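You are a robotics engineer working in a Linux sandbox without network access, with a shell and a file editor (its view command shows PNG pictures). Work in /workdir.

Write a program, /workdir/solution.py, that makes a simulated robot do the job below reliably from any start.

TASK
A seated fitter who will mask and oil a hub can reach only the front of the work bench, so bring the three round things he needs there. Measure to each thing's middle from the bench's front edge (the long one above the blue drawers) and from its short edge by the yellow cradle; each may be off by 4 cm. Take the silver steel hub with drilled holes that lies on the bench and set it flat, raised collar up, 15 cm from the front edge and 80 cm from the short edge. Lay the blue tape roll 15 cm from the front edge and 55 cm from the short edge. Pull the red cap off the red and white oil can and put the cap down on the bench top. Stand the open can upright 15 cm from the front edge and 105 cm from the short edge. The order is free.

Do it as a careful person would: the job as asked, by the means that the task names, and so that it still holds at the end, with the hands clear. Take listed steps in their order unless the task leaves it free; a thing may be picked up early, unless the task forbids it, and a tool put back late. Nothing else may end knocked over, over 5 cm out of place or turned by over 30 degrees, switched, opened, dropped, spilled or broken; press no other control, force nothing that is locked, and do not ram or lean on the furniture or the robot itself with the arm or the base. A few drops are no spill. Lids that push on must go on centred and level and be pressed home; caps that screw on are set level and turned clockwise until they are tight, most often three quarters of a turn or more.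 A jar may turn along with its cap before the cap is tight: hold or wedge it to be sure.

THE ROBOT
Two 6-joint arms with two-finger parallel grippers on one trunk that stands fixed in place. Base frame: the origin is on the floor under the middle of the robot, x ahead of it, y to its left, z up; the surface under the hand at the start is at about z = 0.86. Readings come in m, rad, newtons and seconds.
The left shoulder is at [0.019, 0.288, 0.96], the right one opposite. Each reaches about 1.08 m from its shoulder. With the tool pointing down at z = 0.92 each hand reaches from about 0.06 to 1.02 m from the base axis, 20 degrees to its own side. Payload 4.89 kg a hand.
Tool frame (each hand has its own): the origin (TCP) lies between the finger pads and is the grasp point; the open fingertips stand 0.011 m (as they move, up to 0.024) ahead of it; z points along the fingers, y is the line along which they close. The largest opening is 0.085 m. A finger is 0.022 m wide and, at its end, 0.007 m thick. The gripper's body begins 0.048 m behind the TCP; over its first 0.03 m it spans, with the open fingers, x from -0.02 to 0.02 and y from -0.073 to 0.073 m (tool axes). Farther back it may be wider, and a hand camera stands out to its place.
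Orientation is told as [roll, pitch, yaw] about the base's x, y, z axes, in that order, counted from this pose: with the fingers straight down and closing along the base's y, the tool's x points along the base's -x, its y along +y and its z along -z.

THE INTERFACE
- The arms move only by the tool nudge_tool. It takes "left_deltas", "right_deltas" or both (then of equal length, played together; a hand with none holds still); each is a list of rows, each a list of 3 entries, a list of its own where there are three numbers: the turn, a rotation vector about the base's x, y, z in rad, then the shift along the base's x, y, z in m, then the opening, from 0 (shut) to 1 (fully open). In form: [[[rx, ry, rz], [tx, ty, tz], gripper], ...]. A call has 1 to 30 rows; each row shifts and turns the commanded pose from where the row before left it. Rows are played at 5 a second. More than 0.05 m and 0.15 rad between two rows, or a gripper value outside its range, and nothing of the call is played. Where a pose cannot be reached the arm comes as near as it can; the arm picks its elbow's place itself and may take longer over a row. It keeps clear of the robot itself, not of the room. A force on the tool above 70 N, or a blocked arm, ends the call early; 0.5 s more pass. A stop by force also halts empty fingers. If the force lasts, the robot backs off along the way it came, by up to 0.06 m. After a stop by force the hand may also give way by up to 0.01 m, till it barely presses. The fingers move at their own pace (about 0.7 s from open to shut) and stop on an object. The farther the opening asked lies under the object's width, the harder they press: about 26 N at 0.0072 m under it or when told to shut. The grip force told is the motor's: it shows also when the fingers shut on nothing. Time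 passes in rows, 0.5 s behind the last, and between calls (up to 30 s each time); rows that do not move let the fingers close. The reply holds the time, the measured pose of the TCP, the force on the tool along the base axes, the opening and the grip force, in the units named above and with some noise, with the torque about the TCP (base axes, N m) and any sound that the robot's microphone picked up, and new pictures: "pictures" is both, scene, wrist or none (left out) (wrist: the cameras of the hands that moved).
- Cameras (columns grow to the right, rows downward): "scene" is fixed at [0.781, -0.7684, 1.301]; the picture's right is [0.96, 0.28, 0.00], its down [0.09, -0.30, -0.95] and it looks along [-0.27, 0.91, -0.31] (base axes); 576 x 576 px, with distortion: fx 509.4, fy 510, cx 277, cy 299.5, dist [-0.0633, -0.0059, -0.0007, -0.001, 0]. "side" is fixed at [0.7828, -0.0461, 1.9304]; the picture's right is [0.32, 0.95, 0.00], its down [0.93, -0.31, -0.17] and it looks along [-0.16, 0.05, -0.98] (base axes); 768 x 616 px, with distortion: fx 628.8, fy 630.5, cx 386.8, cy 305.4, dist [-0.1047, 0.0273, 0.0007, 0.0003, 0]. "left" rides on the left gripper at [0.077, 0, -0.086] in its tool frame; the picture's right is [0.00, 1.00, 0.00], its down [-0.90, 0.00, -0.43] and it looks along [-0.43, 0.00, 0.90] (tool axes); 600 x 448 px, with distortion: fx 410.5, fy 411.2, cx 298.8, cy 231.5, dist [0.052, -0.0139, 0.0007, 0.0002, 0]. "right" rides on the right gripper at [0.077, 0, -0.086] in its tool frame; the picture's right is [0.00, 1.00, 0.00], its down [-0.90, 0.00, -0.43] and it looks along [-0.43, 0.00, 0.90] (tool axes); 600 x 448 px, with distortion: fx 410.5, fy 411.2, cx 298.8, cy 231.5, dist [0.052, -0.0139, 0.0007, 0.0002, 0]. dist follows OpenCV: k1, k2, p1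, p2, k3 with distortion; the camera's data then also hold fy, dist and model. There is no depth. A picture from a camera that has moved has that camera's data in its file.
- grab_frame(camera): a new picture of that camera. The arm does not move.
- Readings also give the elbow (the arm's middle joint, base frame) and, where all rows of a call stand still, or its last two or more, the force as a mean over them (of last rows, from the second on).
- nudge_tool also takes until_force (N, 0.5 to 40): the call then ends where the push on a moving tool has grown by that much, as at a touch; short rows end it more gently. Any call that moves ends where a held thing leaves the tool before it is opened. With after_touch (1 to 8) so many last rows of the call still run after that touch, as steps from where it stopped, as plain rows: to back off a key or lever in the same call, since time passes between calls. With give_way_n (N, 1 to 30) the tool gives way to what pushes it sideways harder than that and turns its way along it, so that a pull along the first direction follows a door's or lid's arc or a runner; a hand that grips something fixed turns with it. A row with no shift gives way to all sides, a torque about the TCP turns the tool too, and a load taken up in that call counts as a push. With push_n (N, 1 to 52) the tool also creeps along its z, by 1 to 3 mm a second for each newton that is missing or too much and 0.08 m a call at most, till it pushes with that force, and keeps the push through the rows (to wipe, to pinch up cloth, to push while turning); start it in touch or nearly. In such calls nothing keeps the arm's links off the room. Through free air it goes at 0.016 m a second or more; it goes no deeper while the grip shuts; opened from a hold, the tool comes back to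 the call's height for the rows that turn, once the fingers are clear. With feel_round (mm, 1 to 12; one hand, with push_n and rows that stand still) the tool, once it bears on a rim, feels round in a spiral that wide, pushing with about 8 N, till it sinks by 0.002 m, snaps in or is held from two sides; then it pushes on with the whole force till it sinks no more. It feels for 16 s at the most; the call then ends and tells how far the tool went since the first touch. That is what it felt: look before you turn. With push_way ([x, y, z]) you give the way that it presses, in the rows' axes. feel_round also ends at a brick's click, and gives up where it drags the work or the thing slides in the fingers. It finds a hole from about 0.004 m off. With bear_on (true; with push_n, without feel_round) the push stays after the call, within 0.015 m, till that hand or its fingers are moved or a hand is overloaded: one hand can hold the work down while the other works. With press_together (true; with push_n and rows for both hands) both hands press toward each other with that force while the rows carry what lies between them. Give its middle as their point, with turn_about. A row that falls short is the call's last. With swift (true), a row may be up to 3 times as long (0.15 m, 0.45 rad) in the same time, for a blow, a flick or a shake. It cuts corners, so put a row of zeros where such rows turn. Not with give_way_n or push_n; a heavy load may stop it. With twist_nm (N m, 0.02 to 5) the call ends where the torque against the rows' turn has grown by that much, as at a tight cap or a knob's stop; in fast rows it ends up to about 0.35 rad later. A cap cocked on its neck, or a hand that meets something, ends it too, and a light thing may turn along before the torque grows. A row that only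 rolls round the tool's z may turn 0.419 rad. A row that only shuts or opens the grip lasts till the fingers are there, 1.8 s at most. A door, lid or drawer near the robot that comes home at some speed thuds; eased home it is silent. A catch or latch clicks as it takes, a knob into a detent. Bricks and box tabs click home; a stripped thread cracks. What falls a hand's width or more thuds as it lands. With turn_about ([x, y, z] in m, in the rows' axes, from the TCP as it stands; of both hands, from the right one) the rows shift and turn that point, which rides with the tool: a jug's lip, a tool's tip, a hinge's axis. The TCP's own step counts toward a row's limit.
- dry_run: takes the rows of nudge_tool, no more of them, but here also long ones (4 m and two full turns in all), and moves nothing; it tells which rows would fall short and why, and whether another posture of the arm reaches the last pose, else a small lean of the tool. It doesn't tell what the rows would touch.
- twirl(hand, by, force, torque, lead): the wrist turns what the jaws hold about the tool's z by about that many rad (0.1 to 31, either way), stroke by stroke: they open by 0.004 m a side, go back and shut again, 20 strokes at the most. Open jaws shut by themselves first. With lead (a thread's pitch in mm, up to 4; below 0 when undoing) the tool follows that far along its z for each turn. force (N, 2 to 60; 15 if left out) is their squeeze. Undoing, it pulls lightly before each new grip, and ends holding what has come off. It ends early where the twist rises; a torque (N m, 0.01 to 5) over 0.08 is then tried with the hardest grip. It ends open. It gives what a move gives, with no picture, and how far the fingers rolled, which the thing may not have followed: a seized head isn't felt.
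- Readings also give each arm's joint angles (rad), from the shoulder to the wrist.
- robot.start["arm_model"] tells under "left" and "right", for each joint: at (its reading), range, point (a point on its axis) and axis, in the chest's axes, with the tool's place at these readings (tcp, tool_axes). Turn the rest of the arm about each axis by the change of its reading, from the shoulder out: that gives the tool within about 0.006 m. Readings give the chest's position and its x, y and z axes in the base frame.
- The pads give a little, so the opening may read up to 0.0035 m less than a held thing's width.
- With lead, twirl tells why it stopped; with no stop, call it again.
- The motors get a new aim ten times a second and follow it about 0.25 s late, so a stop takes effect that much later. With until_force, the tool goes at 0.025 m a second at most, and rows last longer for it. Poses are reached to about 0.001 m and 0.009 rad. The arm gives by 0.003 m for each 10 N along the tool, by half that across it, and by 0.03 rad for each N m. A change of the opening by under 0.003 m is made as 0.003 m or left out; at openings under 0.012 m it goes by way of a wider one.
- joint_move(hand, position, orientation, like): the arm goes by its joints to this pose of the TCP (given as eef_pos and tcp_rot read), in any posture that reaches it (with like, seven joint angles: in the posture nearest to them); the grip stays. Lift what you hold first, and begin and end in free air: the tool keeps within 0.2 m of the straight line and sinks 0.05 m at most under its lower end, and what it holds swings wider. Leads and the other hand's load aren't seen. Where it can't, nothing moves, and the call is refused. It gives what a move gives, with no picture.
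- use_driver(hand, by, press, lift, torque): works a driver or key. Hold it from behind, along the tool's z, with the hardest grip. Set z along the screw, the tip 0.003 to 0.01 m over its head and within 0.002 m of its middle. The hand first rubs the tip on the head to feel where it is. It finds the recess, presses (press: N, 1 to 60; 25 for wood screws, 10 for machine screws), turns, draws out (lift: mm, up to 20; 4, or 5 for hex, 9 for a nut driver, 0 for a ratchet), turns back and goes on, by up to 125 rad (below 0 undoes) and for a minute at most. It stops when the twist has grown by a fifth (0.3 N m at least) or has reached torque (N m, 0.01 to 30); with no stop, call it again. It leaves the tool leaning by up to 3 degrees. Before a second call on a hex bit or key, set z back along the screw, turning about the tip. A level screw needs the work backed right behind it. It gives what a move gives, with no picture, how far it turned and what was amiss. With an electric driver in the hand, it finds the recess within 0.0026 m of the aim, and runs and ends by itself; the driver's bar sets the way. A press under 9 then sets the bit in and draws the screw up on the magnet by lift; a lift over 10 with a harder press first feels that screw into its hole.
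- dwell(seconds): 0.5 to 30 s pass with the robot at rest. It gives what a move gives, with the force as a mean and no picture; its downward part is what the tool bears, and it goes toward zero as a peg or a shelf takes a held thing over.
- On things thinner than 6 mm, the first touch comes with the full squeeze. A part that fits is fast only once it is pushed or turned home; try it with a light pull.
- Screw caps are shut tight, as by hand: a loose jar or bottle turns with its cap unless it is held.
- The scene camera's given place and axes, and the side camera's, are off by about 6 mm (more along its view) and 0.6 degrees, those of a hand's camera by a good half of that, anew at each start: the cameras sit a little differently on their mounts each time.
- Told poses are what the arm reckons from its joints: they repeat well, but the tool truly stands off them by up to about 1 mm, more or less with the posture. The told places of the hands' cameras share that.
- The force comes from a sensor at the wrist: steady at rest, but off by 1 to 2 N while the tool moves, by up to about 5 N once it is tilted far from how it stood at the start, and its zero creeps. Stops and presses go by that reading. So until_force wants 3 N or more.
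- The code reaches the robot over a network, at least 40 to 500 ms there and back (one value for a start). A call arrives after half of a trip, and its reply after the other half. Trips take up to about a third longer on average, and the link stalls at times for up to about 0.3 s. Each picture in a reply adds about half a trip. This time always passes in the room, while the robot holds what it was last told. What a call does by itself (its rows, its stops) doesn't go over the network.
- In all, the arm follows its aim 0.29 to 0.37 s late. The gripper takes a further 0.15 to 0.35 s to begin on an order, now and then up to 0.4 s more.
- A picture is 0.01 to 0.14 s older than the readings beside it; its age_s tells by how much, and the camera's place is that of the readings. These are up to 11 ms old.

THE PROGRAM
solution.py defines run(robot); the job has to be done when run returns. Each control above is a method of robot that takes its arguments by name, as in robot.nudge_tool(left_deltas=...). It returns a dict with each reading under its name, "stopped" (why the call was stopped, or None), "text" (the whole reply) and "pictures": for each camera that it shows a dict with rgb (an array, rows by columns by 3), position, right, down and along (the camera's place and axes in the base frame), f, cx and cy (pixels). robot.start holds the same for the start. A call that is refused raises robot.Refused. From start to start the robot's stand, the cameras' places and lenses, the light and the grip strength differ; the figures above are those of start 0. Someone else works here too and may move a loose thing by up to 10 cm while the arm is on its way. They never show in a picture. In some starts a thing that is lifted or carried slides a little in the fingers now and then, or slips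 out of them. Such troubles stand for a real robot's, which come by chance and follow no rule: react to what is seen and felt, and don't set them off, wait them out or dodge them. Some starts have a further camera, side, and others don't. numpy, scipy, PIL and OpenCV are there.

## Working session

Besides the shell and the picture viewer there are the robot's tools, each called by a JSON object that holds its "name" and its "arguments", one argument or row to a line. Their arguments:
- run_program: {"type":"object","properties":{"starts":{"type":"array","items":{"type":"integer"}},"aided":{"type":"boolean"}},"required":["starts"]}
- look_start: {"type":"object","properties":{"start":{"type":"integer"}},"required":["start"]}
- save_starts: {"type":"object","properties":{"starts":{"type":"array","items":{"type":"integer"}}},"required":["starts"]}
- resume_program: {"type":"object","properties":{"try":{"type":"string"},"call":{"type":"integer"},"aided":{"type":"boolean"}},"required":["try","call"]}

Start 0 reads:
time: 0.0
left_eef_pos: [0.4462, 0.1608, 1.2242]
left_tcp_rot: [0.0, 0.0, 0.0]
left_ft_force: [0.0, 0.0, 0.0]
left_moment: [0.0, 0.0, 0.0]
left_opening: 0.0852
left_finger_force: 0.0
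left_joint angles: [0.298, -0.089, 0.0, 1.447, 1.358, 1.571, 0.298]
left_elbow: [0.022, 0.4241, 1.3831]
right_eef_pos: [0.4231, -0.2139, 1.2612]
right_tcp_rot: [0.0, 0.0, 0.0]
right_ft_force: [0.0, 0.0, 0.0]
right_moment: [0.0, 0.0, 0.0]
right_opening: 0.0852
right_finger_force: 0.1
right_joint angles: [0.19, -0.18, 0.0, 1.426, 1.246, 1.571, 0.19]
right_elbow: [-0.016, -0.4271, 1.378]
chest position: [0.0001, 0.0002, 0.9601]
chest axes: [[1.0, -0.0002, 0.0], [0.0002, 1.0, 0.0], [0.0, 0.0, 1.0]]
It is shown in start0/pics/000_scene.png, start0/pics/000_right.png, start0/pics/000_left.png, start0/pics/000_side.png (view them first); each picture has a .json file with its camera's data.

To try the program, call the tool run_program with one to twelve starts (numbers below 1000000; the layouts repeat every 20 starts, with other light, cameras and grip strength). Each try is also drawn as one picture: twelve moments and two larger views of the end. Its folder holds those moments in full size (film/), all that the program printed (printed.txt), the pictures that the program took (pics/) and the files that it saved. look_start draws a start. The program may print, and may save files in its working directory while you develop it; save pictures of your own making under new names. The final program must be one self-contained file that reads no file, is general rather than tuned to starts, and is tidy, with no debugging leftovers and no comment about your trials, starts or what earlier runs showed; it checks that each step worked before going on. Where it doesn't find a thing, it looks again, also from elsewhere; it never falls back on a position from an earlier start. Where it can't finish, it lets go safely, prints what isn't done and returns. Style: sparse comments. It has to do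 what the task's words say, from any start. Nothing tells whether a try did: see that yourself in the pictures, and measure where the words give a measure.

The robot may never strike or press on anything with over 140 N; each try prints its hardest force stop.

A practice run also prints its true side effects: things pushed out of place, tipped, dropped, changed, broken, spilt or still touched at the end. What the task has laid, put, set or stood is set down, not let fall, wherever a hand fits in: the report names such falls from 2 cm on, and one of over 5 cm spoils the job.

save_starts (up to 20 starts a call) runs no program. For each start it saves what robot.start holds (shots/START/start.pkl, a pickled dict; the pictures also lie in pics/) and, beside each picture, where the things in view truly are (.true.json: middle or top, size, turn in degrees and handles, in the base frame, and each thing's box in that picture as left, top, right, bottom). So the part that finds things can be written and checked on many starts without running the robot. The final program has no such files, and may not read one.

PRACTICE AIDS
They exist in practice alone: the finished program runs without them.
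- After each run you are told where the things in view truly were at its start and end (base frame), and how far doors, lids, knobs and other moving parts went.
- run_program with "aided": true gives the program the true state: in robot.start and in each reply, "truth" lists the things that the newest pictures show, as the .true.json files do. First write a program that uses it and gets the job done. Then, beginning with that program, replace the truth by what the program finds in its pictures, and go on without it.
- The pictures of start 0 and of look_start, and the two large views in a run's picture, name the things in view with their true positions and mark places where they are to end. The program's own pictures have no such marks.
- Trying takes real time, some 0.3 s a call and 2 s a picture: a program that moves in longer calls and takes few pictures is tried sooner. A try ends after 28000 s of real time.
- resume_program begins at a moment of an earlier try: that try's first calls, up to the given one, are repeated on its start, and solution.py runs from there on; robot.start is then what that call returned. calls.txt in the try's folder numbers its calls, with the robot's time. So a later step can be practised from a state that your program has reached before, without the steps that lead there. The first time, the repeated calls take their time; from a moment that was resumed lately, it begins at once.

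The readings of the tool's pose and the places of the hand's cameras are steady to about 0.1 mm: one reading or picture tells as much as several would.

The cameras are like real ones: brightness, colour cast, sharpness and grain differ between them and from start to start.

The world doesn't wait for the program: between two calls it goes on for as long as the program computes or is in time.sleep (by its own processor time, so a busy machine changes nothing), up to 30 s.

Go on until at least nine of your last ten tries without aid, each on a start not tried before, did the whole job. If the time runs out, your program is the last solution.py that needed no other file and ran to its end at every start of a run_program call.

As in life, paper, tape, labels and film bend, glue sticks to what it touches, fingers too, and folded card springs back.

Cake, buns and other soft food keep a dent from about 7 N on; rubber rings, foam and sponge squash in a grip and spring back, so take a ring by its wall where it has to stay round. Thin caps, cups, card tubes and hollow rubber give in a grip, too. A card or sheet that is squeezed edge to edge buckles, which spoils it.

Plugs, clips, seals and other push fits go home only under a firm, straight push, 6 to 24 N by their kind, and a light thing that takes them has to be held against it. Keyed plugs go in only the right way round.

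```bash
cd /workdir && ls -laR . | head -50 && cat start0/pics/*.json && nproc && python3 -c "import cv2, numpy, scipy; print(cv2.__version__, numpy.__version__, scipy.__version__)"
```

```text
.:
total 16
drwxr-xr-x  4 agent agent 4096 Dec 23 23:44 .
drwxr-xr-x 22 root  root  4096 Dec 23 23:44 ..
drwxr-xr-x  2 agent agent 4096 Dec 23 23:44 pics
drwxr-xr-x  3 agent agent 4096 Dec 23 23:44 start0

./pics:
total 8
drwxr-xr-x 2 agent agent 4096 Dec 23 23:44 .
drwxr-xr-x 4 agent agent 4096 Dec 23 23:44 ..

./start0:
total 12
drwxr-xr-x 3 agent agent 4096 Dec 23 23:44 .
drwxr-xr-x 4 agent agent 4096 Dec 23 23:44 ..
drwxr-xr-x 2 agent agent 4096 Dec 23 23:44 pics

./start0/pics:
total 1628
drwxr-xr-x 2 agent agent   4096 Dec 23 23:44 .
drwxr-xr-x 3 agent agent   4096 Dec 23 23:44 ..
-rw-r--r-- 1 agent agent    272 Jan  1  1970 000_left.json
-rw-r--r-- 1 agent agent 368745 Jan  1  1970 000_left.png
-rw-r--r-- 1 agent agent    273 Jan  1  1970 000_right.json
-rw-r--r-- 1 agent agent 275170 Jan  1  1970 000_right.png
-rw-r--r-- 1 agent agent    274 Jan  1  1970 000_scene.json
-rw-r--r-- 1 agent agent 400544 Jan  1  1970 000_scene.png
-rw-r--r-- 1 agent agent    275 Jan  1  1970 000_side.json
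-rw-r--r-- 1 agent agent 588217 Jan  1  1970 000_side.png
{"position": [0.3691, 0.1618, 1.3105], "right": [0.0007, 1.0, 0.0004], "down": [0.9025, -0.0008, 0.4307], "along": [0.4307, 0.0001, -0.9025], "f": 410.5, "cx": 298.8, "cy": 231.5, "fy": 411.2, "dist": [0.052, -0.0139, 0.0007, 0.0002, 0], "model": "radial", "age_s": 0.052}{"position": [0.3461, -0.2141, 1.3467], "right": [0.0008, 1.0, 0.0006], "down": [0.9021, -0.0011, 0.4315], "along": [0.4315, 0.0002, -0.9021], "f": 410.5, "cx": 298.8, "cy": 231.5, "fy": 411.2, "dist": [0.052, -0.0139, 0.0007, 0.0002, 0], "model": "radial", "age_s": 0.054}{"position": [0.781, -0.7684, 1.301], "right": [0.9593, 0.2826, 0.0], "down": [0.088, -0.2989, -0.9502], "along": [-0.2685, 0.9115, -0.3115], "f": 509.4, "cx": 277.0, "cy": 299.5, "fy": 510.0, "dist": [-0.0633, -0.0059, -0.0007, -0.001, 0], "model": "radial", "age_s": 0.12}{"position": [0.7828, -0.0461, 1.9304], "right": [0.3153, 0.949, 0.0], "down": [0.9346, -0.3105, -0.1733], "along": [-0.1645, 0.0546, -0.9849], "f": 628.8, "cx": 386.8, "cy": 305.4, "fy": 630.5, "dist": [-0.1047, 0.0273, 0.0007, 0.0003, 0], "model": "radial", "age_s": 0.079}2
4.12.0 2.3.5 1.16.1
```

View /workdir/start0/pics/000_scene.png

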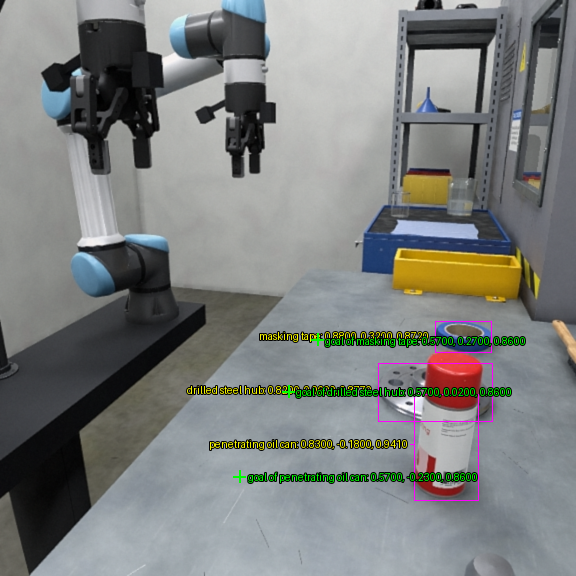

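View /workdir/start0/pics/000_side.png

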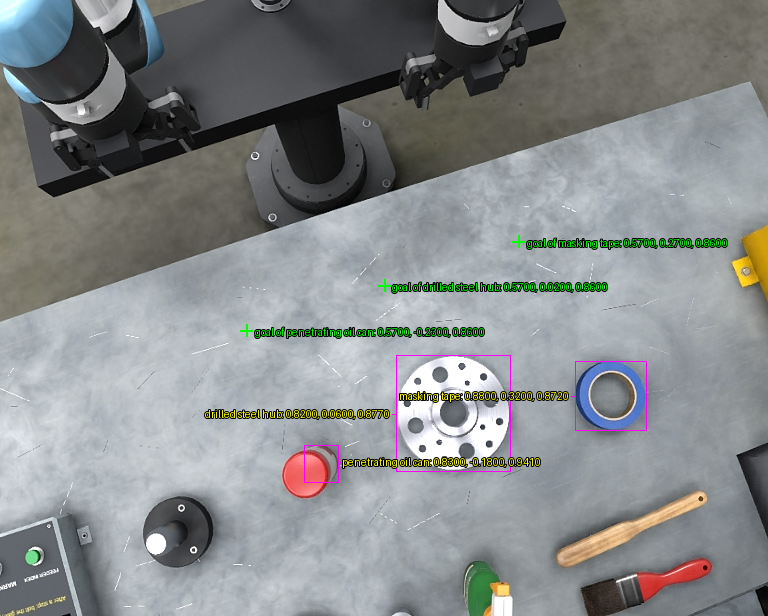

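View /workdir/start0/pics/000_left.png

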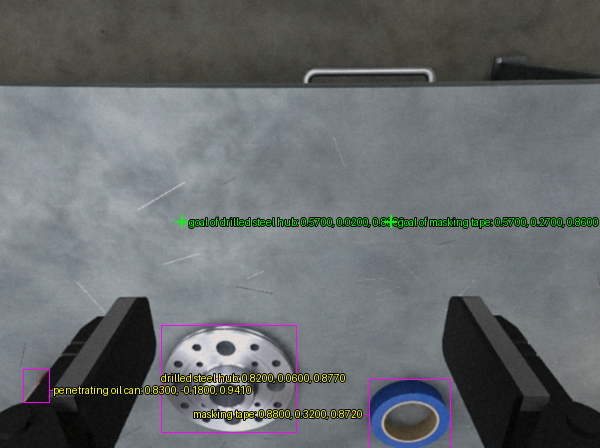

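View /workdir/start0/pics/000_right.png

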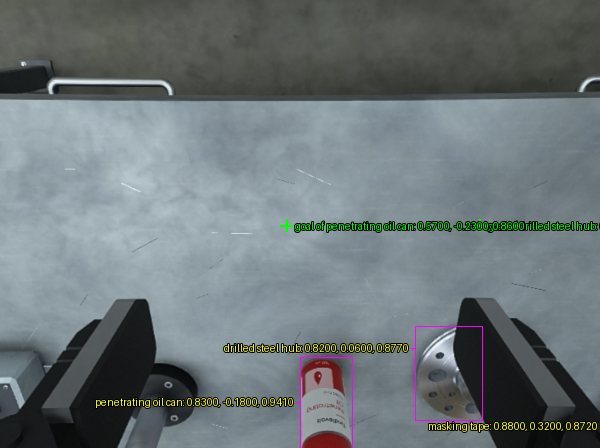

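{"name": "save_starts", "arguments": {
  "starts": [0,1,2,3,4,5,6,7,8,9,10,11,12,13,14,15,16,17,18,19]
}}

```text
shots/0: start.pkl, pics/000_scene.true.json, pics/000_right.true.json, pics/000_left.true.json, pics/000_side.true.json
shots/1: start.pkl, pics/000_scene.true.json, pics/000_right.true.json, pics/000_left.true.json, pics/000_side.true.json
shots/2: start.pkl, pics/000_scene.true.json, pics/000_right.true.json, pics/000_left.true.json, pics/000_side.true.json
shots/3: start.pkl, pics/000_scene.true.json, pics/000_right.true.json, pics/000_left.true.json, pics/000_side.true.json
shots/4: start.pkl, pics/000_scene.true.json, pics/000_right.true.json, pics/000_left.true.json, pics/000_side.true.json
shots/5: start.pkl, pics/000_scene.true.json, pics/000_right.true.json, pics/000_left.true.json, pics/000_side.true.json
shots/6: start.pkl, pics/000_scene.true.json, pics/000_right.true.json, pics/000_left.true.json, pics/000_side.true.json
shots/7: start.pkl, pics/000_scene.true.json, pics/000_right.true.json, pics/000_left.true.json, pics/000_side.true.json
shots/8: start.pkl, pics/000_scene.true.json, pics/000_right.true.json, pics/000_left.true.json, pics/000_side.true.json
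shots/9: start.pkl, pics/000_scene.true.json, pics/000_right.true.json, pics/000_left.true.json, pics/000_side.true.json
shots/10: start.pkl, pics/000_scene.true.json, pics/000_right.true.json, pics/000_left.true.json, pics/000_side.true.json
shots/11: start.pkl, pics/000_scene.true.json, pics/000_right.true.json, pics/000_left.true.json, pics/000_side.true.json
shots/12: start.pkl, pics/000_scene.true.json, pics/000_right.true.json, pics/000_left.true.json, pics/000_side.true.json
shots/13: start.pkl, pics/000_scene.true.json, pics/000_right.true.json, pics/000_left.true.json, pics/000_side.true.json
shots/14: start.pkl, pics/000_scene.true.json, pics/000_right.true.json, pics/000_left.true.json, pics/000_side.true.json
shots/15: start.pkl, pics/000_scene.true.json, pics/000_right.true.json, pics/000_left.true.json, pics/000_side.true.json
shots/16: start.pkl, pics/000_scene.true.json, pics/000_right.true.json, pics/000_left.true.json, pics/000_side.true.json
shots/17: start.pkl, pics/000_scene.true.json, pics/000_right.true.json, pics/000_left.true.json, pics/000_side.true.json
shots/18: start.pkl, pics/000_scene.true.json, pics/000_right.true.json, pics/000_left.true.json, pics/000_side.true.json
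shots/19: start.pkl, pics/000_scene.true.json, pics/000_right.true.json, pics/000_left.true.json, pics/000_side.true.json
```

```bash
cd /workdir && ls -R shots/0 && cat shots/0/pics/*.true.json && python3 -c "
import pickle
s=pickle.load(open('shots/0/start.pkl','rb'))
for k,v in s.items():
    if k=='pictures':
        for c,p in v.items(): print(c,{a:(b if a!='rgb' else b.shape) for a,b in p.items()})
    else: print(k,repr(v))
"
```

```text
shots/0:
pics
start.pkl

shots/0/pics:
000_left.json
000_left.png
000_left.true.json
000_right.json
000_right.png
000_right.true.json
000_scene.json
000_scene.png
000_scene.true.json
000_side.json
000_side.png
000_side.true.json
{"time_s": 0.0, "things": [{"name": "drilled steel hub", "centre": [0.82, 0.06, 0.877], "size": [0.19, 0.19, 0.034], "yaw": -90.0, "tilt": 0, "foot_top_z": [0.86, 0.894], "box": [161, 325, 296, 432]}, {"name": "work bench", "top": [0.84, -0.25, 0.86], "size": [1.5, 0.8], "yaw": -90.0}, {"name": "masking tape", "centre": [0.88, 0.32, 0.872], "size": [0.112, 0.112, 0.025], "yaw": -90.0, "tilt": 0, "foot_top_z": [0.86, 0.885], "box": [369, 379, 450, 450]}, {"name": "penetrating oil can", "centre": [0.83, -0.18, 0.941], "size": [0.066, 0.066, 0.162], "yaw": -90.0, "tilt": 0, "foot_top_z": [0.86, 1.021], "box": [23, 369, 49, 402]}]}{"time_s": 0.0, "things": [{"name": "drilled steel hub", "centre": [0.82, 0.06, 0.877], "size": [0.19, 0.19, 0.034], "yaw": -90.0, "tilt": 0, "foot_top_z": [0.86, 0.894], "box": [415, 326, 482, 420]}, {"name": "work bench", "top": [0.84, -0.25, 0.86], "size": [1.5, 0.8], "yaw": -90.0}, {"name": "masking tape", "centre": [0.88, 0.32, 0.872], "size": [0.112, 0.112, 0.025], "yaw": -90.0, "tilt": 0, "foot_top_z": [0.86, 0.885], "box": [601, 385, 615, 416]}, {"name": "penetrating oil can",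 "centre": [0.83, -0.18, 0.941], "size": [0.066, 0.066, 0.162], "yaw": -90.0, "tilt": 0, "foot_top_z": [0.86, 1.021], "box": [300, 357, 352, 449]}]}{"time_s": 0.0, "things": [{"name": "drilled steel hub", "centre": [0.82, 0.06, 0.877], "size": [0.19, 0.19, 0.034], "yaw": -90.0, "tilt": 0, "foot_top_z": [0.86, 0.894], "box": [378, 363, 492, 421]}, {"name": "work bench", "top": [0.84, -0.25, 0.86], "size": [1.5, 0.8], "yaw": -90.0}, {"name": "masking tape", "centre": [0.88, 0.32, 0.872], "size": [0.112, 0.112, 0.025], "yaw": -90.0, "tilt": 0, "foot_top_z": [0.86, 0.885], "box": [435, 321, 491, 352]}, {"name": "penetrating oil can", "centre": [0.83, -0.18, 0.941], "size": [0.066, 0.066, 0.162], "yaw": -90.0, "tilt": 0, "foot_top_z": [0.86, 1.021], "box": [414, 394, 478, 500]}]}{"time_s": 0.0, "things": [{"name": "drilled steel hub", "centre": [0.82, 0.06, 0.877], "size": [0.19, 0.19, 0.034], "yaw": -90.0, "tilt": 0, "foot_top_z": [0.86, 0.894], "box": [396, 355, 510, 471]}, {"name": "work bench", "top": [0.84, -0.25, 0.86], "size": [1.5, 0.8], "yaw": -90.0}, {"name": "masking tape", "centre": [0.88, 0.32, 0.872], "size": [0.112, 0.112, 0.025], "yaw": -90.0, "tilt": 0, "foot_top_z": [0.86, 0.885], "box": [575, 361, 646, 430]}, {"name": "penetrating oil can", "centre": [0.83, -0.18, 0.941], "size": [0.066, 0.066, 0.162], "yaw": -90.0, "tilt": 0, "foot_top_z": [0.86, 1.021], "box": [304, 445, 338, 482]}]}stopped None
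text 'time: 0.0\nleft_eef_pos: [0.4462, 0.1608, 1.2242]\nleft_tcp_rot: [0.0, 0.0, 0.0]\nleft_ft_force: [0.0, 0.0, 0.0]\nleft_moment: [0.0, 0.0, 0.0]\nleft_opening: 0.0852\nleft_finger_force: 0.0\nleft_joint angles: [0.298, -0.089, 0.0, 1.447, 1.358, 1.571, 0.298]\nleft_elbow: [0.022, 0.4241, 1.3831]\nright_eef_pos: [0.4231, -0.2139, 1.2612]\nright_tcp_rot: [0.0, 0.0, 0.0]\nright_ft_force: [0.0, 0.0, 0.0]\nright_moment: [0.0, 0.0, 0.0]\nright_opening: 0.0852\nright_finger_force: 0.1\nright_joint angles: [0.19, -0.18, 0.0, 1.426, 1.246, 1.571, 0.19]\nright_elbow: [-0.016, -0.4271, 1.378]\nchest position: [0.0001, 0.0002, 0.9601]\nchest axes: [[1.0, -0.0002, 0.0], [0.0002, 1.0, 0.0], [0.0, 0.0, 1.0]]'
time 0.0
left_eef_pos [0.4462, 0.1608, 1.2242]
left_tcp_rot [0.0, 0.0, 0.0]
left_ft_force [0.0, 0.0, 0.0]
left_moment [0.0, 0.0, 0.0]
left_opening 0.0852
left_finger_force 0.0
left_joint angles [0.298, -0.089, 0.0, 1.447, 1.358, 1.571, 0.298]
left_elbow [0.022, 0.4241, 1.3831]
right_eef_pos [0.4231, -0.2139, 1.2612]
right_tcp_rot [0.0, 0.0, 0.0]
right_ft_force [0.0, 0.0, 0.0]
right_moment [0.0, 0.0, 0.0]
right_opening 0.0852
right_finger_force 0.1
right_joint angles [0.19, -0.18, 0.0, 1.426, 1.246, 1.571, 0.19]
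right_elbow [-0.016, -0.4271, 1.378]
chest position [0.0001, 0.0002, 0.9601]
chest axes [[1.0, -0.0002, 0.0], [0.0002, 1.0, 0.0], [0.0, 0.0, 1.0]]
scene {'position': array([ 0.781 , -0.7684,  1.301 ]), 'right': array([0.9593, 0.2826, 0.    ]), 'down': array([ 0.088 , -0.2989, -0.9502]), 'along': array([-0.2685,  0.9115, -0.3115]), 'f': 509.4, 'cx': 277.0, 'cy': 299.5, 'fy': 510.0, 'dist': array([-0.0633, -0.0059, -0.0007, -0.001 ,  0.    ]), 'model': 'radial', 'age_s': 0.12, 'rgb': (576, 576, 3)}
right {'position': array([ 0.3461, -0.2141,  1.3467]), 'right': array([8.e-04, 1.e+00, 6.e-04]), 'down': array([ 0.9021, -0.0011,  0.4315]), 'along': array([ 4.315e-01,  2.000e-04, -9.021e-01]), 'f': 410.5, 'cx': 298.8, 'cy': 231.5, 'fy': 411.2, 'dist': array([ 0.052 , -0.0139,  0.0007,  0.0002,  0.    ]), 'model': 'radial', 'age_s': 0.054, 'rgb': (448, 600, 3)}
left {'position': array([0.3691, 0.1618, 1.3105]), 'right': array([7.e-04, 1.e+00, 4.e-04]), 'down': array([ 9.025e-01, -8.000e-04,  4.307e-01]), 'along': array([ 4.307e-01,  1.000e-04, -9.025e-01]), 'f': 410.5, 'cx': 298.8, 'cy': 231.5, 'fy': 411.2, 'dist': array([ 0.052 , -0.0139,  0.0007,  0.0002,  0.    ]), 'model': 'radial', 'age_s': 0.052, 'rgb': (448, 600, 3)}
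side {'position': array([ 0.7828, -0.0461,  1.9304]), 'right': array([0.3153, 0.949 , 0.    ]), 'down': array([ 0.9346, -0.3105, -0.1733]), 'along': array([-0.1645,  0.0546, -0.9849]), 'f': 628.8, 'cx': 386.8, 'cy': 305.4, 'fy': 630.5, 'dist': array([-0.1047,  0.0273,  0.0007,  0.0003,  0.    ]), 'model': 'radial', 'age_s': 0.079, 'rgb': (616, 768, 3)}
arm_model {'left': {'at': [0.29863, -0.08884, 0.0, 1.44653, 1.35734, 1.57045, 0.29863], 'range': [[-2.96706, 2.96706], [-1.65806, 1.95477], [0.0, 0.0], [0.03491, 2.86234], [-1.15192, 4.76475], [-2.96706, 2.96706], [-3.05433, 3.05433]], 'point': [[0.06, 0.42, 0.0], [0.0194, 0.2881, 0.0], [0.0194, 0.2881, 0.0], [0.0219, 0.4244, 0.4233], [0.388, 0.3117, 0.5062], [0.3507, 0.1903, 0.5062], [0.4462, 0.1608, 0.4062]], 'axis': [[0.0, 0.0, -1.0], [0.2943, 0.9557, 0.0], [0.0, 0.0, 0.0], [0.2943, 0.9557, 0.0], [-0.2943, -0.9557, 0.0], [0.9557, -0.2943, -0.0003], [0.0004, 0.0003, 1.0]], 'slides': [False, False, False, False, False, False, False], 'tcp': [0.4461, 0.1608, 0.2641], 'tool_axes': [[-1.0, 0.0001, 0.0004], [0.0001, 1.0, -0.0003], [-0.0004, -0.0003, -1.0]]}, 'right': {'at': [0.18954, -0.18012, 0.0, 1.42611, 1.24634, 1.5708, 0.18989], 'range': [[-2.96706, 2.96706], [-1.65806, 1.95477], [0.0, 0.0], [0.03491, 2.86234], [-1.15192, 4.76475], [-2.96706, 2.96706], [-3.05433, 3.05433]], 'point': [[0.06, -0.42, 0.0], [0.034, -0.2845, 0.0], [0.034, -0.2845, 0.0], [-0.0161, -0.4275, 0.4181], [0.3488, -0.3575, 0.5432], [0.3248, -0.2328, 0.5432], [0.4231, -0.2139, 0.4432]], 'axis': [[0.0, 0.0, 1.0], [-0.1883, 0.9821, 0.0], [0.0, 0.0, 0.0], [-0.1883, 0.9821, 0.0], [0.1883, -0.9821, 0.0], [-0.9821, -0.1883, -0.0004], [0.0004, 0.0, -1.0]], 'slides': [False, False, False, False, False, False, False], 'tcp': [0.4231, -0.2139, 0.3012], 'tool_axes':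 [[-1.0, 0.0004, -0.0004], [0.0004, 1.0, 0.0], [0.0004, 0.0, -1.0]]}}
```

```bash
cd /workdir && python3 -c "
import pickle,json,glob,numpy as np
from PIL import Image
for i in range(20):
    s=pickle.load(open(f'shots/{i}/start.pkl','rb'))
    T={}
    for f in glob.glob(f'shots/{i}/pics/*.true.json'):
        for t in json.load(open(f))['things']: T[t['name']]=t
    print(i,list(s['pictures']),s['left_eef_pos'],s['right_eef_pos'],s['left_tcp_rot'],s['chest position'])
    for n,t in sorted(T.items()): print('    ',{k:v for k,v in t.items() if k!='box'})
    for c in ('scene','side'):
        p=s['pictures'][c]; print('    ',c,p['position'],p['along'],p['f'],p['rgb'].shape)
    print('    ',s['pictures']['left']['f'],s['pictures']['left']['rgb'].shape)
for c in ('scene','side','left','right'):
    M=Image.new('RGB',(2000,1600 if c=='scene' else 1280))
    for i in range(20):
        s=pickle.load(open(f'shots/{i}/start.pkl','rb'))
        im=Image.fromarray(s['pictures'][c]['rgb']); im.thumbnail((400,400 if c=='scene' else 320))
        M.paste(im,((i%5)*400,(i//5)*(400 if c=='scene' else 320)))
    M.save(f'/tmp/m_{c}.png')
"
```

```text
0 ['scene', 'right', 'left', 'side'] [0.4462, 0.1608, 1.2242] [0.4231, -0.2139, 1.2612] [0.0, 0.0, 0.0] [0.0001, 0.0002, 0.9601]
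     {'name': 'drilled steel hub', 'centre': [0.82, 0.06, 0.877], 'size': [0.19, 0.19, 0.034], 'yaw': -90.0, 'tilt': 0, 'foot_top_z': [0.86, 0.894]}
     {'name': 'masking tape', 'centre': [0.88, 0.32, 0.872], 'size': [0.112, 0.112, 0.025], 'yaw': -90.0, 'tilt': 0, 'foot_top_z': [0.86, 0.885]}
     {'name': 'penetrating oil can', 'centre': [0.83, -0.18, 0.941], 'size': [0.066, 0.066, 0.162], 'yaw': -90.0, 'tilt': 0, 'foot_top_z': [0.86, 1.021]}
     {'name': 'work bench', 'top': [0.84, -0.25, 0.86], 'size': [1.5, 0.8], 'yaw': -90.0}
     scene [ 0.781  -0.7684  1.301 ] [-0.2685  0.9115 -0.3115] 509.4 (576, 576, 3)
     side [ 0.7828 -0.0461  1.9304] [-0.1645  0.0546 -0.9849] 628.8 (616, 768, 3)
     410.5 (448, 600, 3)
1 ['scene', 'right', 'left', 'side'] [0.5357, 0.1663, 1.1601] [0.48, -0.2889, 1.1866] [-0.002, 0.0, 0.002] [0.0001, -0.0, 0.9599]
     {'name': 'drilled steel hub', 'centre': [0.82, -0.04, 0.877], 'size': [0.19, 0.19, 0.034], 'yaw': -90.0, 'tilt': 0, 'foot_top_z': [0.86, 0.894]}
     {'name': 'left bench drawer', 'centre': [0.591, 0.15, 0.731], 'handles': [[0.414, 0.15, 0.745]], 'moves': 'slides', 'axis': [-1.0, 0.0, 0.0], 'now': 0.0, 'shut_open': [0.0, 0.34]}
     {'name': 'lid', 'centre': [0.83, -0.28, 1.013], 'size': [0.066, 0.066, 0.046], 'yaw': -90.0, 'tilt': 0, 'foot_top_z': [0.99, 1.036]}
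     {'name': 'masking tape', 'centre': [0.88, 0.22, 0.872], 'size': [0.112, 0.112, 0.025], 'yaw': -90.0, 'tilt': 0, 'foot_top_z': [0.86, 0.885]}
     {'name': 'penetrating oil can', 'centre': [0.83, -0.28, 0.941], 'size': [0.066, 0.066, 0.162], 'yaw': -90.0, 'tilt': 0, 'foot_top_z': [0.86, 1.021]}
     {'name': 'work bench', 'top': [0.84, -0.35, 0.86], 'size': [1.5, 0.8], 'yaw': -90.0}
     scene [ 1.1366 -0.6597  1.3529] [-0.5997  0.6743 -0.4308] 496.9 (576, 576, 3)
     side [0.7425 0.0241 1.8981] [-0.1667 -0.0911 -0.9818] 505.2 (616, 768, 3)
     410.5 (448, 600, 3)
2 ['scene', 'right', 'left', 'side'] [0.514, 0.2231, 1.1648] [0.5082, -0.2369, 1.193] [0.0, 0.0, -0.002] [0.0, 0.0, 0.96]
     {'name': 'drilled steel hub', 'centre': [0.82, 0.01, 0.877], 'size': [0.19, 0.19, 0.034], 'yaw': -90.0, 'tilt': 0, 'foot_top_z': [0.86, 0.894]}
     {'name': 'left bench drawer', 'centre': [0.591, 0.2, 0.731], 'handles': [[0.414, 0.2, 0.745]], 'moves': 'slides', 'axis': [-1.0, 0.0, 0.0], 'now': 0.0, 'shut_open': [0.0, 0.34]}
     {'name': 'lid', 'centre': [0.83, -0.23, 1.013], 'size': [0.066, 0.066, 0.046], 'yaw': -90.0, 'tilt': 0, 'foot_top_z': [0.99, 1.036]}
     {'name': 'masking tape', 'centre': [0.88, 0.27, 0.872], 'size': [0.112, 0.112, 0.025], 'yaw': -90.0, 'tilt': 0, 'foot_top_z': [0.86, 0.885]}
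     {'name': 'penetrating oil can', 'centre': [0.83, -0.23, 0.941], 'size': [0.066, 0.066, 0.162], 'yaw': -90.0, 'tilt': 0, 'foot_top_z': [0.86, 1.021]}
     {'name': 'work bench', 'top': [0.84, -0.3, 0.86], 'size': [1.5, 0.8], 'yaw': -90.0}
     scene [ 0.1805 -0.6633  1.3626] [ 0.5051  0.7627 -0.404 ] 509.4 (576, 576, 3)
     side [0.9704 0.0588 1.8482] [-0.3738 -0.0905 -0.9231] 532.6 (616, 768, 3)
     410.5 (448, 600, 3)
3 ['scene', 'right', 'left', 'side'] [0.454, 0.1369, 1.2155] [0.5195, -0.2099, 1.188] [0.0, -0.002, 0.0] [0.0001, 0.0001, 0.96]
     {'name': 'drilled steel hub', 'centre': [0.82, 0.06, 0.877], 'size': [0.19, 0.19, 0.034], 'yaw': -90.0, 'tilt': 0, 'foot_top_z': [0.86, 0.894]}
     {'name': 'lid', 'centre': [0.83, -0.18, 1.013], 'size': [0.066, 0.066, 0.046], 'yaw': -90.0, 'tilt': 0, 'foot_top_z': [0.99, 1.036]}
     {'name': 'masking tape', 'centre': [0.88, 0.32, 0.872], 'size': [0.112, 0.112, 0.025], 'yaw': -90.0, 'tilt': 0, 'foot_top_z': [0.86, 0.885]}
     {'name': 'penetrating oil can', 'centre': [0.83, -0.18, 0.941], 'size': [0.066, 0.066, 0.162], 'yaw': -90.0, 'tilt': 0, 'foot_top_z': [0.86, 1.021]}
     {'name': 'work bench', 'top': [0.84, -0.25, 0.86], 'size': [1.5, 0.8], 'yaw': -90.0}
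     scene [ 0.2563 -0.7101  1.252 ] [ 0.434   0.8607 -0.2662] 527.4 (576, 576, 3)
     side [0.6283 0.1921 1.9256] [-0.0527 -0.1668 -0.9846] 533.6 (616, 768, 3)
     410.5 (448, 600, 3)
4 ['scene', 'right', 'left', 'side'] [0.455, 0.1329, 1.2328] [0.5404, -0.4052, 1.2017] [0.002, 0.0, -0.002] [0.0, 0.0001, 0.96]
     {'name': 'drilled steel hub', 'centre': [0.82, -0.04, 0.877], 'size': [0.19, 0.19, 0.034], 'yaw': -90.0, 'tilt': 0, 'foot_top_z': [0.86, 0.894]}
     {'name': 'lid', 'centre': [0.83, -0.28, 1.013], 'size': [0.066, 0.066, 0.046], 'yaw': -90.0, 'tilt': 0, 'foot_top_z': [0.99, 1.036]}
     {'name': 'masking tape', 'centre': [0.88, 0.22, 0.872], 'size': [0.112, 0.112, 0.025], 'yaw': -90.0, 'tilt': 0, 'foot_top_z': [0.86, 0.885]}
     {'name': 'penetrating oil can', 'centre': [0.83, -0.28, 0.941], 'size': [0.066, 0.066, 0.162], 'yaw': -90.0, 'tilt': 0, 'foot_top_z': [0.86, 1.021]}
     {'name': 'work bench', 'top': [0.84, -0.35, 0.86], 'size': [1.5, 0.8], 'yaw': -90.0}
     scene [ 1.4177 -0.2478  1.3739] [-0.8785  0.211  -0.4287] 510.1 (576, 576, 3)
     side [ 0.766  -0.2175  1.8994] [-0.196   0.1538 -0.9685] 528.2 (616, 768, 3)
     410.5 (448, 600, 3)
5 ['scene', 'right', 'left', 'side'] [0.5343, 0.1711, 1.1601] [0.5006, -0.252, 1.1662] [-0.002, 0.0, 0.004] [-0.0, 0.0, 0.96]
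     {'name': 'drilled steel hub', 'centre': [0.82, 0.01, 0.877], 'size': [0.19, 0.19, 0.034], 'yaw': -90.0, 'tilt': 0, 'foot_top_z': [0.86, 0.894]}
     {'name': 'lid', 'centre': [0.83, -0.23, 1.013], 'size': [0.066, 0.066, 0.046], 'yaw': -90.0, 'tilt': 0, 'foot_top_z': [0.99, 1.036]}
     {'name': 'masking tape', 'centre': [0.88, 0.27, 0.872], 'size': [0.112, 0.112, 0.025], 'yaw': -90.0, 'tilt': 0, 'foot_top_z': [0.86, 0.885]}
     {'name': 'penetrating oil can', 'centre': [0.83, -0.23, 0.941], 'size': [0.066, 0.066, 0.162], 'yaw': -90.0, 'tilt': 0, 'foot_top_z': [0.86, 1.021]}
     {'name': 'work bench', 'top': [0.84, -0.3, 0.86], 'size': [1.5, 0.8], 'yaw': -90.0}
     scene [ 1.2433 -0.5638  1.2711] [-0.7015  0.6268 -0.3392] 500.4 (576, 576, 3)
     side [ 0.7937 -0.0195  1.9014] [-0.2101 -0.0027 -0.9777] 600.1 (616, 768, 3)
     410.5 (448, 600, 3)
6 ['scene', 'right', 'left', 'side'] [0.513, 0.2255, 1.1713] [0.439, -0.1808, 1.2323] [-0.002, 0.0, 0.0] [-0.0, 0.0002, 0.96]
     {'name': 'drilled steel hub', 'centre': [0.82, 0.06, 0.877], 'size': [0.19, 0.19, 0.034], 'yaw': -90.0, 'tilt': 0, 'foot_top_z': [0.86, 0.894]}
     {'name': 'left bench drawer', 'centre': [0.591, 0.25, 0.731], 'handles': [[0.414, 0.25, 0.745]], 'moves': 'slides', 'axis': [-1.0, 0.0, 0.0], 'now': 0.0, 'shut_open': [0.0, 0.34]}
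     {'name': 'lid', 'centre': [0.83, -0.18, 1.013], 'size': [0.066, 0.066, 0.046], 'yaw': -90.0, 'tilt': 0, 'foot_top_z': [0.99, 1.036]}
     {'name': 'masking tape', 'centre': [0.88, 0.32, 0.872], 'size': [0.112, 0.112, 0.025], 'yaw': -90.0, 'tilt': 0, 'foot_top_z': [0.86, 0.885]}
     {'name': 'penetrating oil can', 'centre': [0.83, -0.18, 0.941], 'size': [0.066, 0.066, 0.162], 'yaw': -90.0, 'tilt': 0, 'foot_top_z': [0.86, 1.021]}
     {'name': 'work bench', 'top': [0.84, -0.25, 0.86], 'size': [1.5, 0.8], 'yaw': -90.0}
     scene [ 0.671  -0.7798  1.302 ] [-0.1305  0.9356 -0.3282] 502.4 (576, 576, 3)
     side [0.753  0.0823 1.9319] [-0.1175 -0.085  -0.9894] 552.2 (616, 768, 3)
     410.5 (448, 600, 3)
7 ['scene', 'right', 'left', 'side'] [0.3745, 0.1026, 1.2347] [0.4661, -0.3115, 1.1963] [-0.002, 0.002, 0.0] [0.0, -0.0001, 0.96]
     {'name': 'drilled steel hub', 'centre': [0.82, -0.04, 0.877], 'size': [0.19, 0.19, 0.034], 'yaw': -90.0, 'tilt': 0, 'foot_top_z': [0.86, 0.894]}
     {'name': 'lid', 'centre': [0.83, -0.28, 1.013], 'size': [0.066, 0.066, 0.046], 'yaw': -90.0, 'tilt': 0, 'foot_top_z': [0.99, 1.036]}
     {'name': 'masking tape', 'centre': [0.88, 0.22, 0.872], 'size': [0.112, 0.112, 0.025], 'yaw': -90.0, 'tilt': 0, 'foot_top_z': [0.86, 0.885]}
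     {'name': 'penetrating oil can', 'centre': [0.83, -0.28, 0.941], 'size': [0.066, 0.066, 0.162], 'yaw': -90.0, 'tilt': 0, 'foot_top_z': [0.86, 1.021]}
     {'name': 'work bench', 'top': [0.84, -0.35, 0.86], 'size': [1.5, 0.8], 'yaw': -90.0}
     scene [0.7781 0.7914 1.2966] [-0.2152 -0.8999 -0.3792] 516.8 (576, 576, 3)
     side [0.7742 0.2301 1.8686] [-0.1991 -0.2792 -0.9394] 508.5 (616, 768, 3)
     410.5 (448, 600, 3)
8 ['scene', 'right', 'left', 'side'] [0.4504, 0.148, 1.1996] [0.5162, -0.3232, 1.2135] [0.0, 0.0, 0.0] [-0.0, -0.0, 0.96]
     {'name': 'drilled steel hub', 'centre': [0.82, 0.01, 0.877], 'size': [0.19, 0.19, 0.034], 'yaw': -90.0, 'tilt': 0, 'foot_top_z': [0.86, 0.894]}
     {'name': 'lid', 'centre': [0.83, -0.23, 1.013], 'size': [0.066, 0.066, 0.046], 'yaw': -90.0, 'tilt': 0, 'foot_top_z': [0.99, 1.036]}
     {'name': 'masking tape', 'centre': [0.88, 0.27, 0.872], 'size': [0.112, 0.112, 0.025], 'yaw': -90.0, 'tilt': 0, 'foot_top_z': [0.86, 0.885]}
     {'name': 'penetrating oil can', 'centre': [0.83, -0.23, 0.941], 'size': [0.066, 0.066, 0.162], 'yaw': -90.0, 'tilt': 0, 'foot_top_z': [0.86, 1.021]}
     {'name': 'work bench', 'top': [0.84, -0.3, 0.86], 'size': [1.5, 0.8], 'yaw': -90.0}
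     scene [-0.0111 -0.5659  1.184 ] [ 0.7182  0.6803 -0.1466] 506.2 (576, 576, 3)
     side [ 0.7463 -0.1742  1.8829] [-0.1605  0.1222 -0.9794] 574.6 (616, 768, 3)
     410.5 (448, 600, 3)
9 ['scene', 'right', 'left', 'side'] [0.5134, 0.2253, 1.1542] [0.5034, -0.2457, 1.2028] [0.0, 0.0, 0.0] [0.0001, -0.0001, 0.9601]
     {'name': 'drilled steel hub', 'centre': [0.82, 0.06, 0.877], 'size': [0.19, 0.19, 0.034], 'yaw': -90.0, 'tilt': 0, 'foot_top_z': [0.86, 0.894]}
     {'name': 'left bench drawer', 'centre': [0.591, 0.25, 0.731], 'handles': [[0.414, 0.25, 0.745]], 'moves': 'slides', 'axis': [-1.0, 0.0, 0.0], 'now': 0.0, 'shut_open': [0.0, 0.34]}
     {'name': 'lid', 'centre': [0.83, -0.18, 1.013], 'size': [0.066, 0.066, 0.046], 'yaw': -90.0, 'tilt': 0, 'foot_top_z': [0.99, 1.036]}
     {'name': 'masking tape', 'centre': [0.88, 0.32, 0.872], 'size': [0.112, 0.112, 0.025], 'yaw': -90.0, 'tilt': 0, 'foot_top_z': [0.86, 0.885]}
     {'name': 'penetrating oil can', 'centre': [0.83, -0.18, 0.941], 'size': [0.066, 0.066, 0.162], 'yaw': -90.0, 'tilt': 0, 'foot_top_z': [0.86, 1.021]}
     {'name': 'work bench', 'top': [0.84, -0.25, 0.86], 'size': [1.5, 0.8], 'yaw': -90.0}
     scene [ 1.456  -0.0976  1.312 ] [-0.9043  0.1968 -0.3789] 560.3 (576, 576, 3)
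     side [0.9044 0.1797 1.8729] [-0.2879 -0.1924 -0.9381] 496.6 (616, 768, 3)
     410.5 (448, 600, 3)
10 ['scene', 'right', 'left', 'side'] [0.4554, 0.1326, 1.2247] [0.4936, -0.2665, 1.2205] [0.0, -0.002, 0.0] [-0.0001, 0.0, 0.96]
     {'name': 'drilled steel hub', 'centre': [0.82, -0.04, 0.877], 'size': [0.19, 0.19, 0.034], 'yaw': -90.0, 'tilt': 0, 'foot_top_z': [0.86, 0.894]}
     {'name': 'lid', 'centre': [0.83, -0.28, 1.013], 'size': [0.066, 0.066, 0.046], 'yaw': -90.0, 'tilt': 0, 'foot_top_z': [0.99, 1.036]}
     {'name': 'masking tape', 'centre': [0.88, 0.22, 0.872], 'size': [0.112, 0.112, 0.025], 'yaw': -90.0, 'tilt': 0, 'foot_top_z': [0.86, 0.885]}
     {'name': 'penetrating oil can', 'centre': [0.83, -0.28, 0.941], 'size': [0.066, 0.066, 0.162], 'yaw': -90.0, 'tilt': 0, 'foot_top_z': [0.86, 1.021]}
     {'name': 'work bench', 'top': [0.84, -0.35, 0.86], 'size': [1.5, 0.8], 'yaw': -90.0}
     scene [ 0.2106 -0.7154  1.3714] [ 0.4807  0.7754 -0.4094] 505.3 (576, 576, 3)
     side [0.8672 0.0462 1.8795] [-0.2528 -0.1577 -0.9546] 501.9 (616, 768, 3)
     410.5 (448, 600, 3)
11 ['scene', 'right', 'left', 'side'] [0.4566, 0.1277, 1.2318] [0.4992, -0.2552, 1.1545] [0.0, 0.0, 0.0] [0.0, 0.0001, 0.9601]
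     {'name': 'drilled steel hub', 'centre': [0.82, 0.01, 0.877], 'size': [0.19, 0.19, 0.034], 'yaw': -90.0, 'tilt': 0, 'foot_top_z': [0.86, 0.894]}
     {'name': 'lid', 'centre': [0.83, -0.23, 1.013], 'size': [0.066, 0.066, 0.046], 'yaw': -90.0, 'tilt': 0, 'foot_top_z': [0.99, 1.036]}
     {'name': 'masking tape', 'centre': [0.88, 0.27, 0.872], 'size': [0.112, 0.112, 0.025], 'yaw': -90.0, 'tilt': 0, 'foot_top_z': [0.86, 0.885]}
     {'name': 'penetrating oil can', 'centre': [0.83, -0.23, 0.941], 'size': [0.066, 0.066, 0.162], 'yaw': -90.0, 'tilt': 0, 'foot_top_z': [0.86, 1.021]}
     {'name': 'work bench', 'top': [0.84, -0.3, 0.86], 'size': [1.5, 0.8], 'yaw': -90.0}
     scene [0.6783 0.8799 1.2364] [-0.0828 -0.9542 -0.2875] 512.4 (576, 576, 3)
     side [ 0.6747 -0.0772  1.9232] [-0.0614  0.0109 -0.9981] 600.7 (616, 768, 3)
     410.5 (448, 600, 3)
12 ['scene', 'right', 'left', 'side'] [0.4375, 0.1838, 1.2357] [0.4889, -0.2736, 1.2067] [0.0, 0.0, 0.0] [0.0, 0.0001, 0.9602]
     {'name': 'drilled steel hub', 'centre': [0.82, 0.06, 0.877], 'size': [0.19, 0.19, 0.034], 'yaw': -90.0, 'tilt': 0, 'foot_top_z': [0.86, 0.894]}
     {'name': 'lid', 'centre': [0.83, -0.18, 1.013], 'size': [0.066, 0.066, 0.046], 'yaw': -90.0, 'tilt': 0, 'foot_top_z': [0.99, 1.036]}
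     {'name': 'masking tape', 'centre': [0.88, 0.32, 0.872], 'size': [0.112, 0.112, 0.025], 'yaw': -90.0, 'tilt': 0, 'foot_top_z': [0.86, 0.885]}
     {'name': 'penetrating oil can', 'centre': [0.83, -0.18, 0.941], 'size': [0.066, 0.066, 0.162], 'yaw': -90.0, 'tilt': 0, 'foot_top_z': [0.86, 1.021]}
     {'name': 'work bench', 'top': [0.84, -0.25, 0.86], 'size': [1.5, 0.8], 'yaw': -90.0}
     scene [0.1393 0.723  1.3256] [ 0.5431 -0.7672 -0.3412] 495.5 (576, 576, 3)
     side [ 0.5272 -0.1436  1.9003] [ 0.0531  0.1482 -0.9875] 574.9 (616, 768, 3)
     410.5 (448, 600, 3)
13 ['scene', 'right', 'left', 'side'] [0.4663, 0.0865, 1.2009] [0.4914, -0.2692, 1.2044] [0.0, 0.0, 0.0] [0.0002, -0.0, 0.96]
     {'name': 'drilled steel hub', 'centre': [0.82, -0.04, 0.877], 'size': [0.19, 0.19, 0.034], 'yaw': -90.0, 'tilt': 0, 'foot_top_z': [0.86, 0.894]}
     {'name': 'lid', 'centre': [0.83, -0.28, 1.013], 'size': [0.066, 0.066, 0.046], 'yaw': -90.0, 'tilt': 0, 'foot_top_z': [0.99, 1.036]}
     {'name': 'masking tape', 'centre': [0.88, 0.22, 0.872], 'size': [0.112, 0.112, 0.025], 'yaw': -90.0, 'tilt': 0, 'foot_top_z': [0.86, 0.885]}
     {'name': 'penetrating oil can', 'centre': [0.83, -0.28, 0.941], 'size': [0.066, 0.066, 0.162], 'yaw': -90.0, 'tilt': 0, 'foot_top_z': [0.86, 1.021]}
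     {'name': 'work bench', 'top': [0.84, -0.35, 0.86], 'size': [1.5, 0.8], 'yaw': -90.0}
     scene [ 0.8771 -0.809   1.3291] [-0.3627  0.854  -0.3729] 504.7 (576, 576, 3)
     side [0.9055 0.1375 1.847 ] [-0.3143 -0.2017 -0.9277] 500.4 (616, 768, 3)
     410.5 (448, 600, 3)
14 ['scene', 'right', 'left', 'side'] [0.4596, 0.1177, 1.1881] [0.4364, -0.1839, 1.2471] [0.0, 0.0, 0.0] [0.0, 0.0001, 0.96]
     {'name': 'drilled steel hub', 'centre': [0.82, 0.01, 0.877], 'size': [0.19, 0.19, 0.034], 'yaw': -90.0, 'tilt': 0, 'foot_top_z': [0.86, 0.894]}
     {'name': 'masking tape', 'centre': [0.88, 0.27, 0.872], 'size': [0.112, 0.112, 0.025], 'yaw': -90.0, 'tilt': 0, 'foot_top_z': [0.86, 0.885]}
     {'name': 'penetrating oil can', 'centre': [0.83, -0.23, 0.941], 'size': [0.066, 0.066, 0.162], 'yaw': -90.0, 'tilt': 0, 'foot_top_z': [0.86, 1.021]}
     {'name': 'work bench', 'top': [0.84, -0.3, 0.86], 'size': [1.5, 0.8], 'yaw': -90.0}
     scene [ 0.2679 -0.7444  1.2821] [ 0.427   0.8562 -0.291 ] 525.6 (576, 576, 3)
     side [0.6805 0.2016 1.9161] [-0.1072 -0.2115 -0.9715] 521.7 (616, 768, 3)
     410.5 (448, 600, 3)
15 ['scene', 'right', 'left', 'side'] [0.3742, 0.1008, 1.2577] [0.5092, -0.2354, 1.1975] [0.0, -0.002, -0.002] [-0.0, 0.0, 0.96]
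     {'name': 'drilled steel hub', 'centre': [0.82, 0.01, 0.877], 'size': [0.19, 0.19, 0.034], 'yaw': -90.0, 'tilt': 0, 'foot_top_z': [0.86, 0.894]}
     {'name': 'lid', 'centre': [0.83, -0.23, 1.013], 'size': [0.066, 0.066, 0.046], 'yaw': -90.0, 'tilt': 0, 'foot_top_z': [0.99, 1.036]}
     {'name': 'masking tape', 'centre': [0.88, 0.27, 0.872], 'size': [0.112, 0.112, 0.025], 'yaw': -90.0, 'tilt': 0, 'foot_top_z': [0.86, 0.885]}
     {'name': 'penetrating oil can', 'centre': [0.83, -0.23, 0.941], 'size': [0.066, 0.066, 0.162], 'yaw': -90.0, 'tilt': 0, 'foot_top_z': [0.86, 1.021]}
     {'name': 'work bench', 'top': [0.84, -0.3, 0.86], 'size': [1.5, 0.8], 'yaw': -90.0}
     scene [ 1.4077 -0.2531  1.3519] [-0.8648  0.313  -0.3926] 557.2 (576, 576, 3)
     side [0.8617 0.1062 1.9044] [-0.2663 -0.1276 -0.9554] 518.9 (616, 768, 3)
     410.5 (448, 600, 3)
16 ['scene', 'right', 'left', 'side'] [0.4499, 0.1504, 1.2301] [0.5132, -0.2271, 1.2117] [0.0, 0.0, 0.0] [0.0, -0.0001, 0.96]
     {'name': 'drilled steel hub', 'centre': [0.82, 0.01, 0.877], 'size': [0.19, 0.19, 0.034], 'yaw': -90.0, 'tilt': 0, 'foot_top_z': [0.86, 0.894]}
     {'name': 'lid', 'centre': [0.83, -0.23, 1.013], 'size': [0.066, 0.066, 0.046], 'yaw': -90.0, 'tilt': 0, 'foot_top_z': [0.99, 1.036]}
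     {'name': 'masking tape', 'centre': [0.88, 0.27, 0.872], 'size': [0.112, 0.112, 0.025], 'yaw': -90.0, 'tilt': 0, 'foot_top_z': [0.86, 0.885]}
     {'name': 'penetrating oil can', 'centre': [0.83, -0.23, 0.941], 'size': [0.066, 0.066, 0.162], 'yaw': -90.0, 'tilt': 0, 'foot_top_z': [0.86, 1.021]}
     {'name': 'work bench', 'top': [0.84, -0.3, 0.86], 'size': [1.5, 0.8], 'yaw': -90.0}
     scene [ 0.2287 -0.6991  1.3518] [ 0.4601  0.8032 -0.3784] 517.4 (576, 576, 3)
     side [0.8369 0.0964 1.9011] [-0.2188 -0.1634 -0.962 ] 502.4 (616, 768, 3)
     410.5 (448, 600, 3)
17 ['scene', 'right', 'left', 'side'] [0.3786, 0.0841, 1.2462] [0.5021, -0.2492, 1.2179] [-0.002, -0.002, -0.002] [-0.0, -0.0001, 0.9601]
     {'name': 'drilled steel hub', 'centre': [0.82, 0.01, 0.877], 'size': [0.19, 0.19, 0.034], 'yaw': -90.0, 'tilt': 0, 'foot_top_z': [0.86, 0.894]}
     {'name': 'lid', 'centre': [0.83, -0.23, 1.013], 'size': [0.066, 0.066, 0.046], 'yaw': -90.0, 'tilt': 0, 'foot_top_z': [0.99, 1.036]}
     {'name': 'masking tape', 'centre': [0.88, 0.27, 0.872], 'size': [0.112, 0.112, 0.025], 'yaw': -90.0, 'tilt': 0, 'foot_top_z': [0.86, 0.885]}
     {'name': 'penetrating oil can', 'centre': [0.83, -0.23, 0.941], 'size': [0.066, 0.066, 0.162], 'yaw': -90.0, 'tilt': 0, 'foot_top_z': [0.86, 1.021]}
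     {'name': 'work bench', 'top': [0.84, -0.3, 0.86], 'size': [1.5, 0.8], 'yaw': -90.0}
     scene [ 1.4548 -0.0524  1.3406] [-0.9197  0.0842 -0.3835] 549.5 (576, 576, 3)
     side [ 0.6197 -0.0904  1.9281] [-0.0575  0.0658 -0.9962] 525.3 (616, 768, 3)
     410.5 (448, 600, 3)
18 ['scene', 'right', 'left', 'side'] [0.3738, 0.1036, 1.2606] [0.5129, -0.2979, 1.1909] [0.0, 0.0, 0.0] [0.0001, -0.0, 0.9601]
     {'name': 'drilled steel hub', 'centre': [0.82, 0.01, 0.877], 'size': [0.19, 0.19, 0.034], 'yaw': -90.0, 'tilt': 0, 'foot_top_z': [0.86, 0.894]}
     {'name': 'lid', 'centre': [0.83, -0.23, 1.013], 'size': [0.066, 0.066, 0.046], 'yaw': -90.0, 'tilt': 0, 'foot_top_z': [0.99, 1.036]}
     {'name': 'masking tape', 'centre': [0.88, 0.27, 0.872], 'size': [0.112, 0.112, 0.025], 'yaw': -90.0, 'tilt': 0, 'foot_top_z': [0.86, 0.885]}
     {'name': 'penetrating oil can', 'centre': [0.83, -0.23, 0.941], 'size': [0.066, 0.066, 0.162], 'yaw': -90.0, 'tilt': 0, 'foot_top_z': [0.86, 1.021]}
     {'name': 'work bench', 'top': [0.84, -0.3, 0.86], 'size': [1.5, 0.8], 'yaw': -90.0}
     scene [ 0.0792 -0.6279  1.2712] [ 0.6228  0.7415 -0.2498] 505.6 (576, 576, 3)
     side [ 0.7967 -0.121   1.9084] [-0.223   0.1041 -0.9692] 550.0 (616, 768, 3)
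     410.5 (448, 600, 3)
19 ['scene', 'right', 'left', 'side'] [0.4505, 0.1482, 1.207] [0.4813, -0.2867, 1.236] [0.0, 0.0, 0.0] [-0.0, 0.0, 0.9601]
     {'name': 'drilled steel hub', 'centre': [0.82, 0.01, 0.877], 'size': [0.19, 0.19, 0.034], 'yaw': -90.0, 'tilt': 0, 'foot_top_z': [0.86, 0.894]}
     {'name': 'lid', 'centre': [0.83, -0.23, 1.013], 'size': [0.066, 0.066, 0.046], 'yaw': -90.0, 'tilt': 0, 'foot_top_z': [0.99, 1.036]}
     {'name': 'masking tape', 'centre': [0.88, 0.27, 0.872], 'size': [0.112, 0.112, 0.025], 'yaw': -90.0, 'tilt': 0, 'foot_top_z': [0.86, 0.885]}
     {'name': 'penetrating oil can', 'centre': [0.83, -0.23, 0.941], 'size': [0.066, 0.066, 0.162], 'yaw': -90.0, 'tilt': 0, 'foot_top_z': [0.86, 1.021]}
     {'name': 'work bench', 'top': [0.84, -0.3, 0.86], 'size': [1.5, 0.8], 'yaw': -90.0}
     scene [ 1.3434 -0.3816  1.3603] [-0.7943  0.4337 -0.4254] 527.3 (576, 576, 3)
     side [0.7342 0.0045 1.9228] [-0.1439 -0.0565 -0.988 ] 527.8 (616, 768, 3)
     410.5 (448, 600, 3)
```

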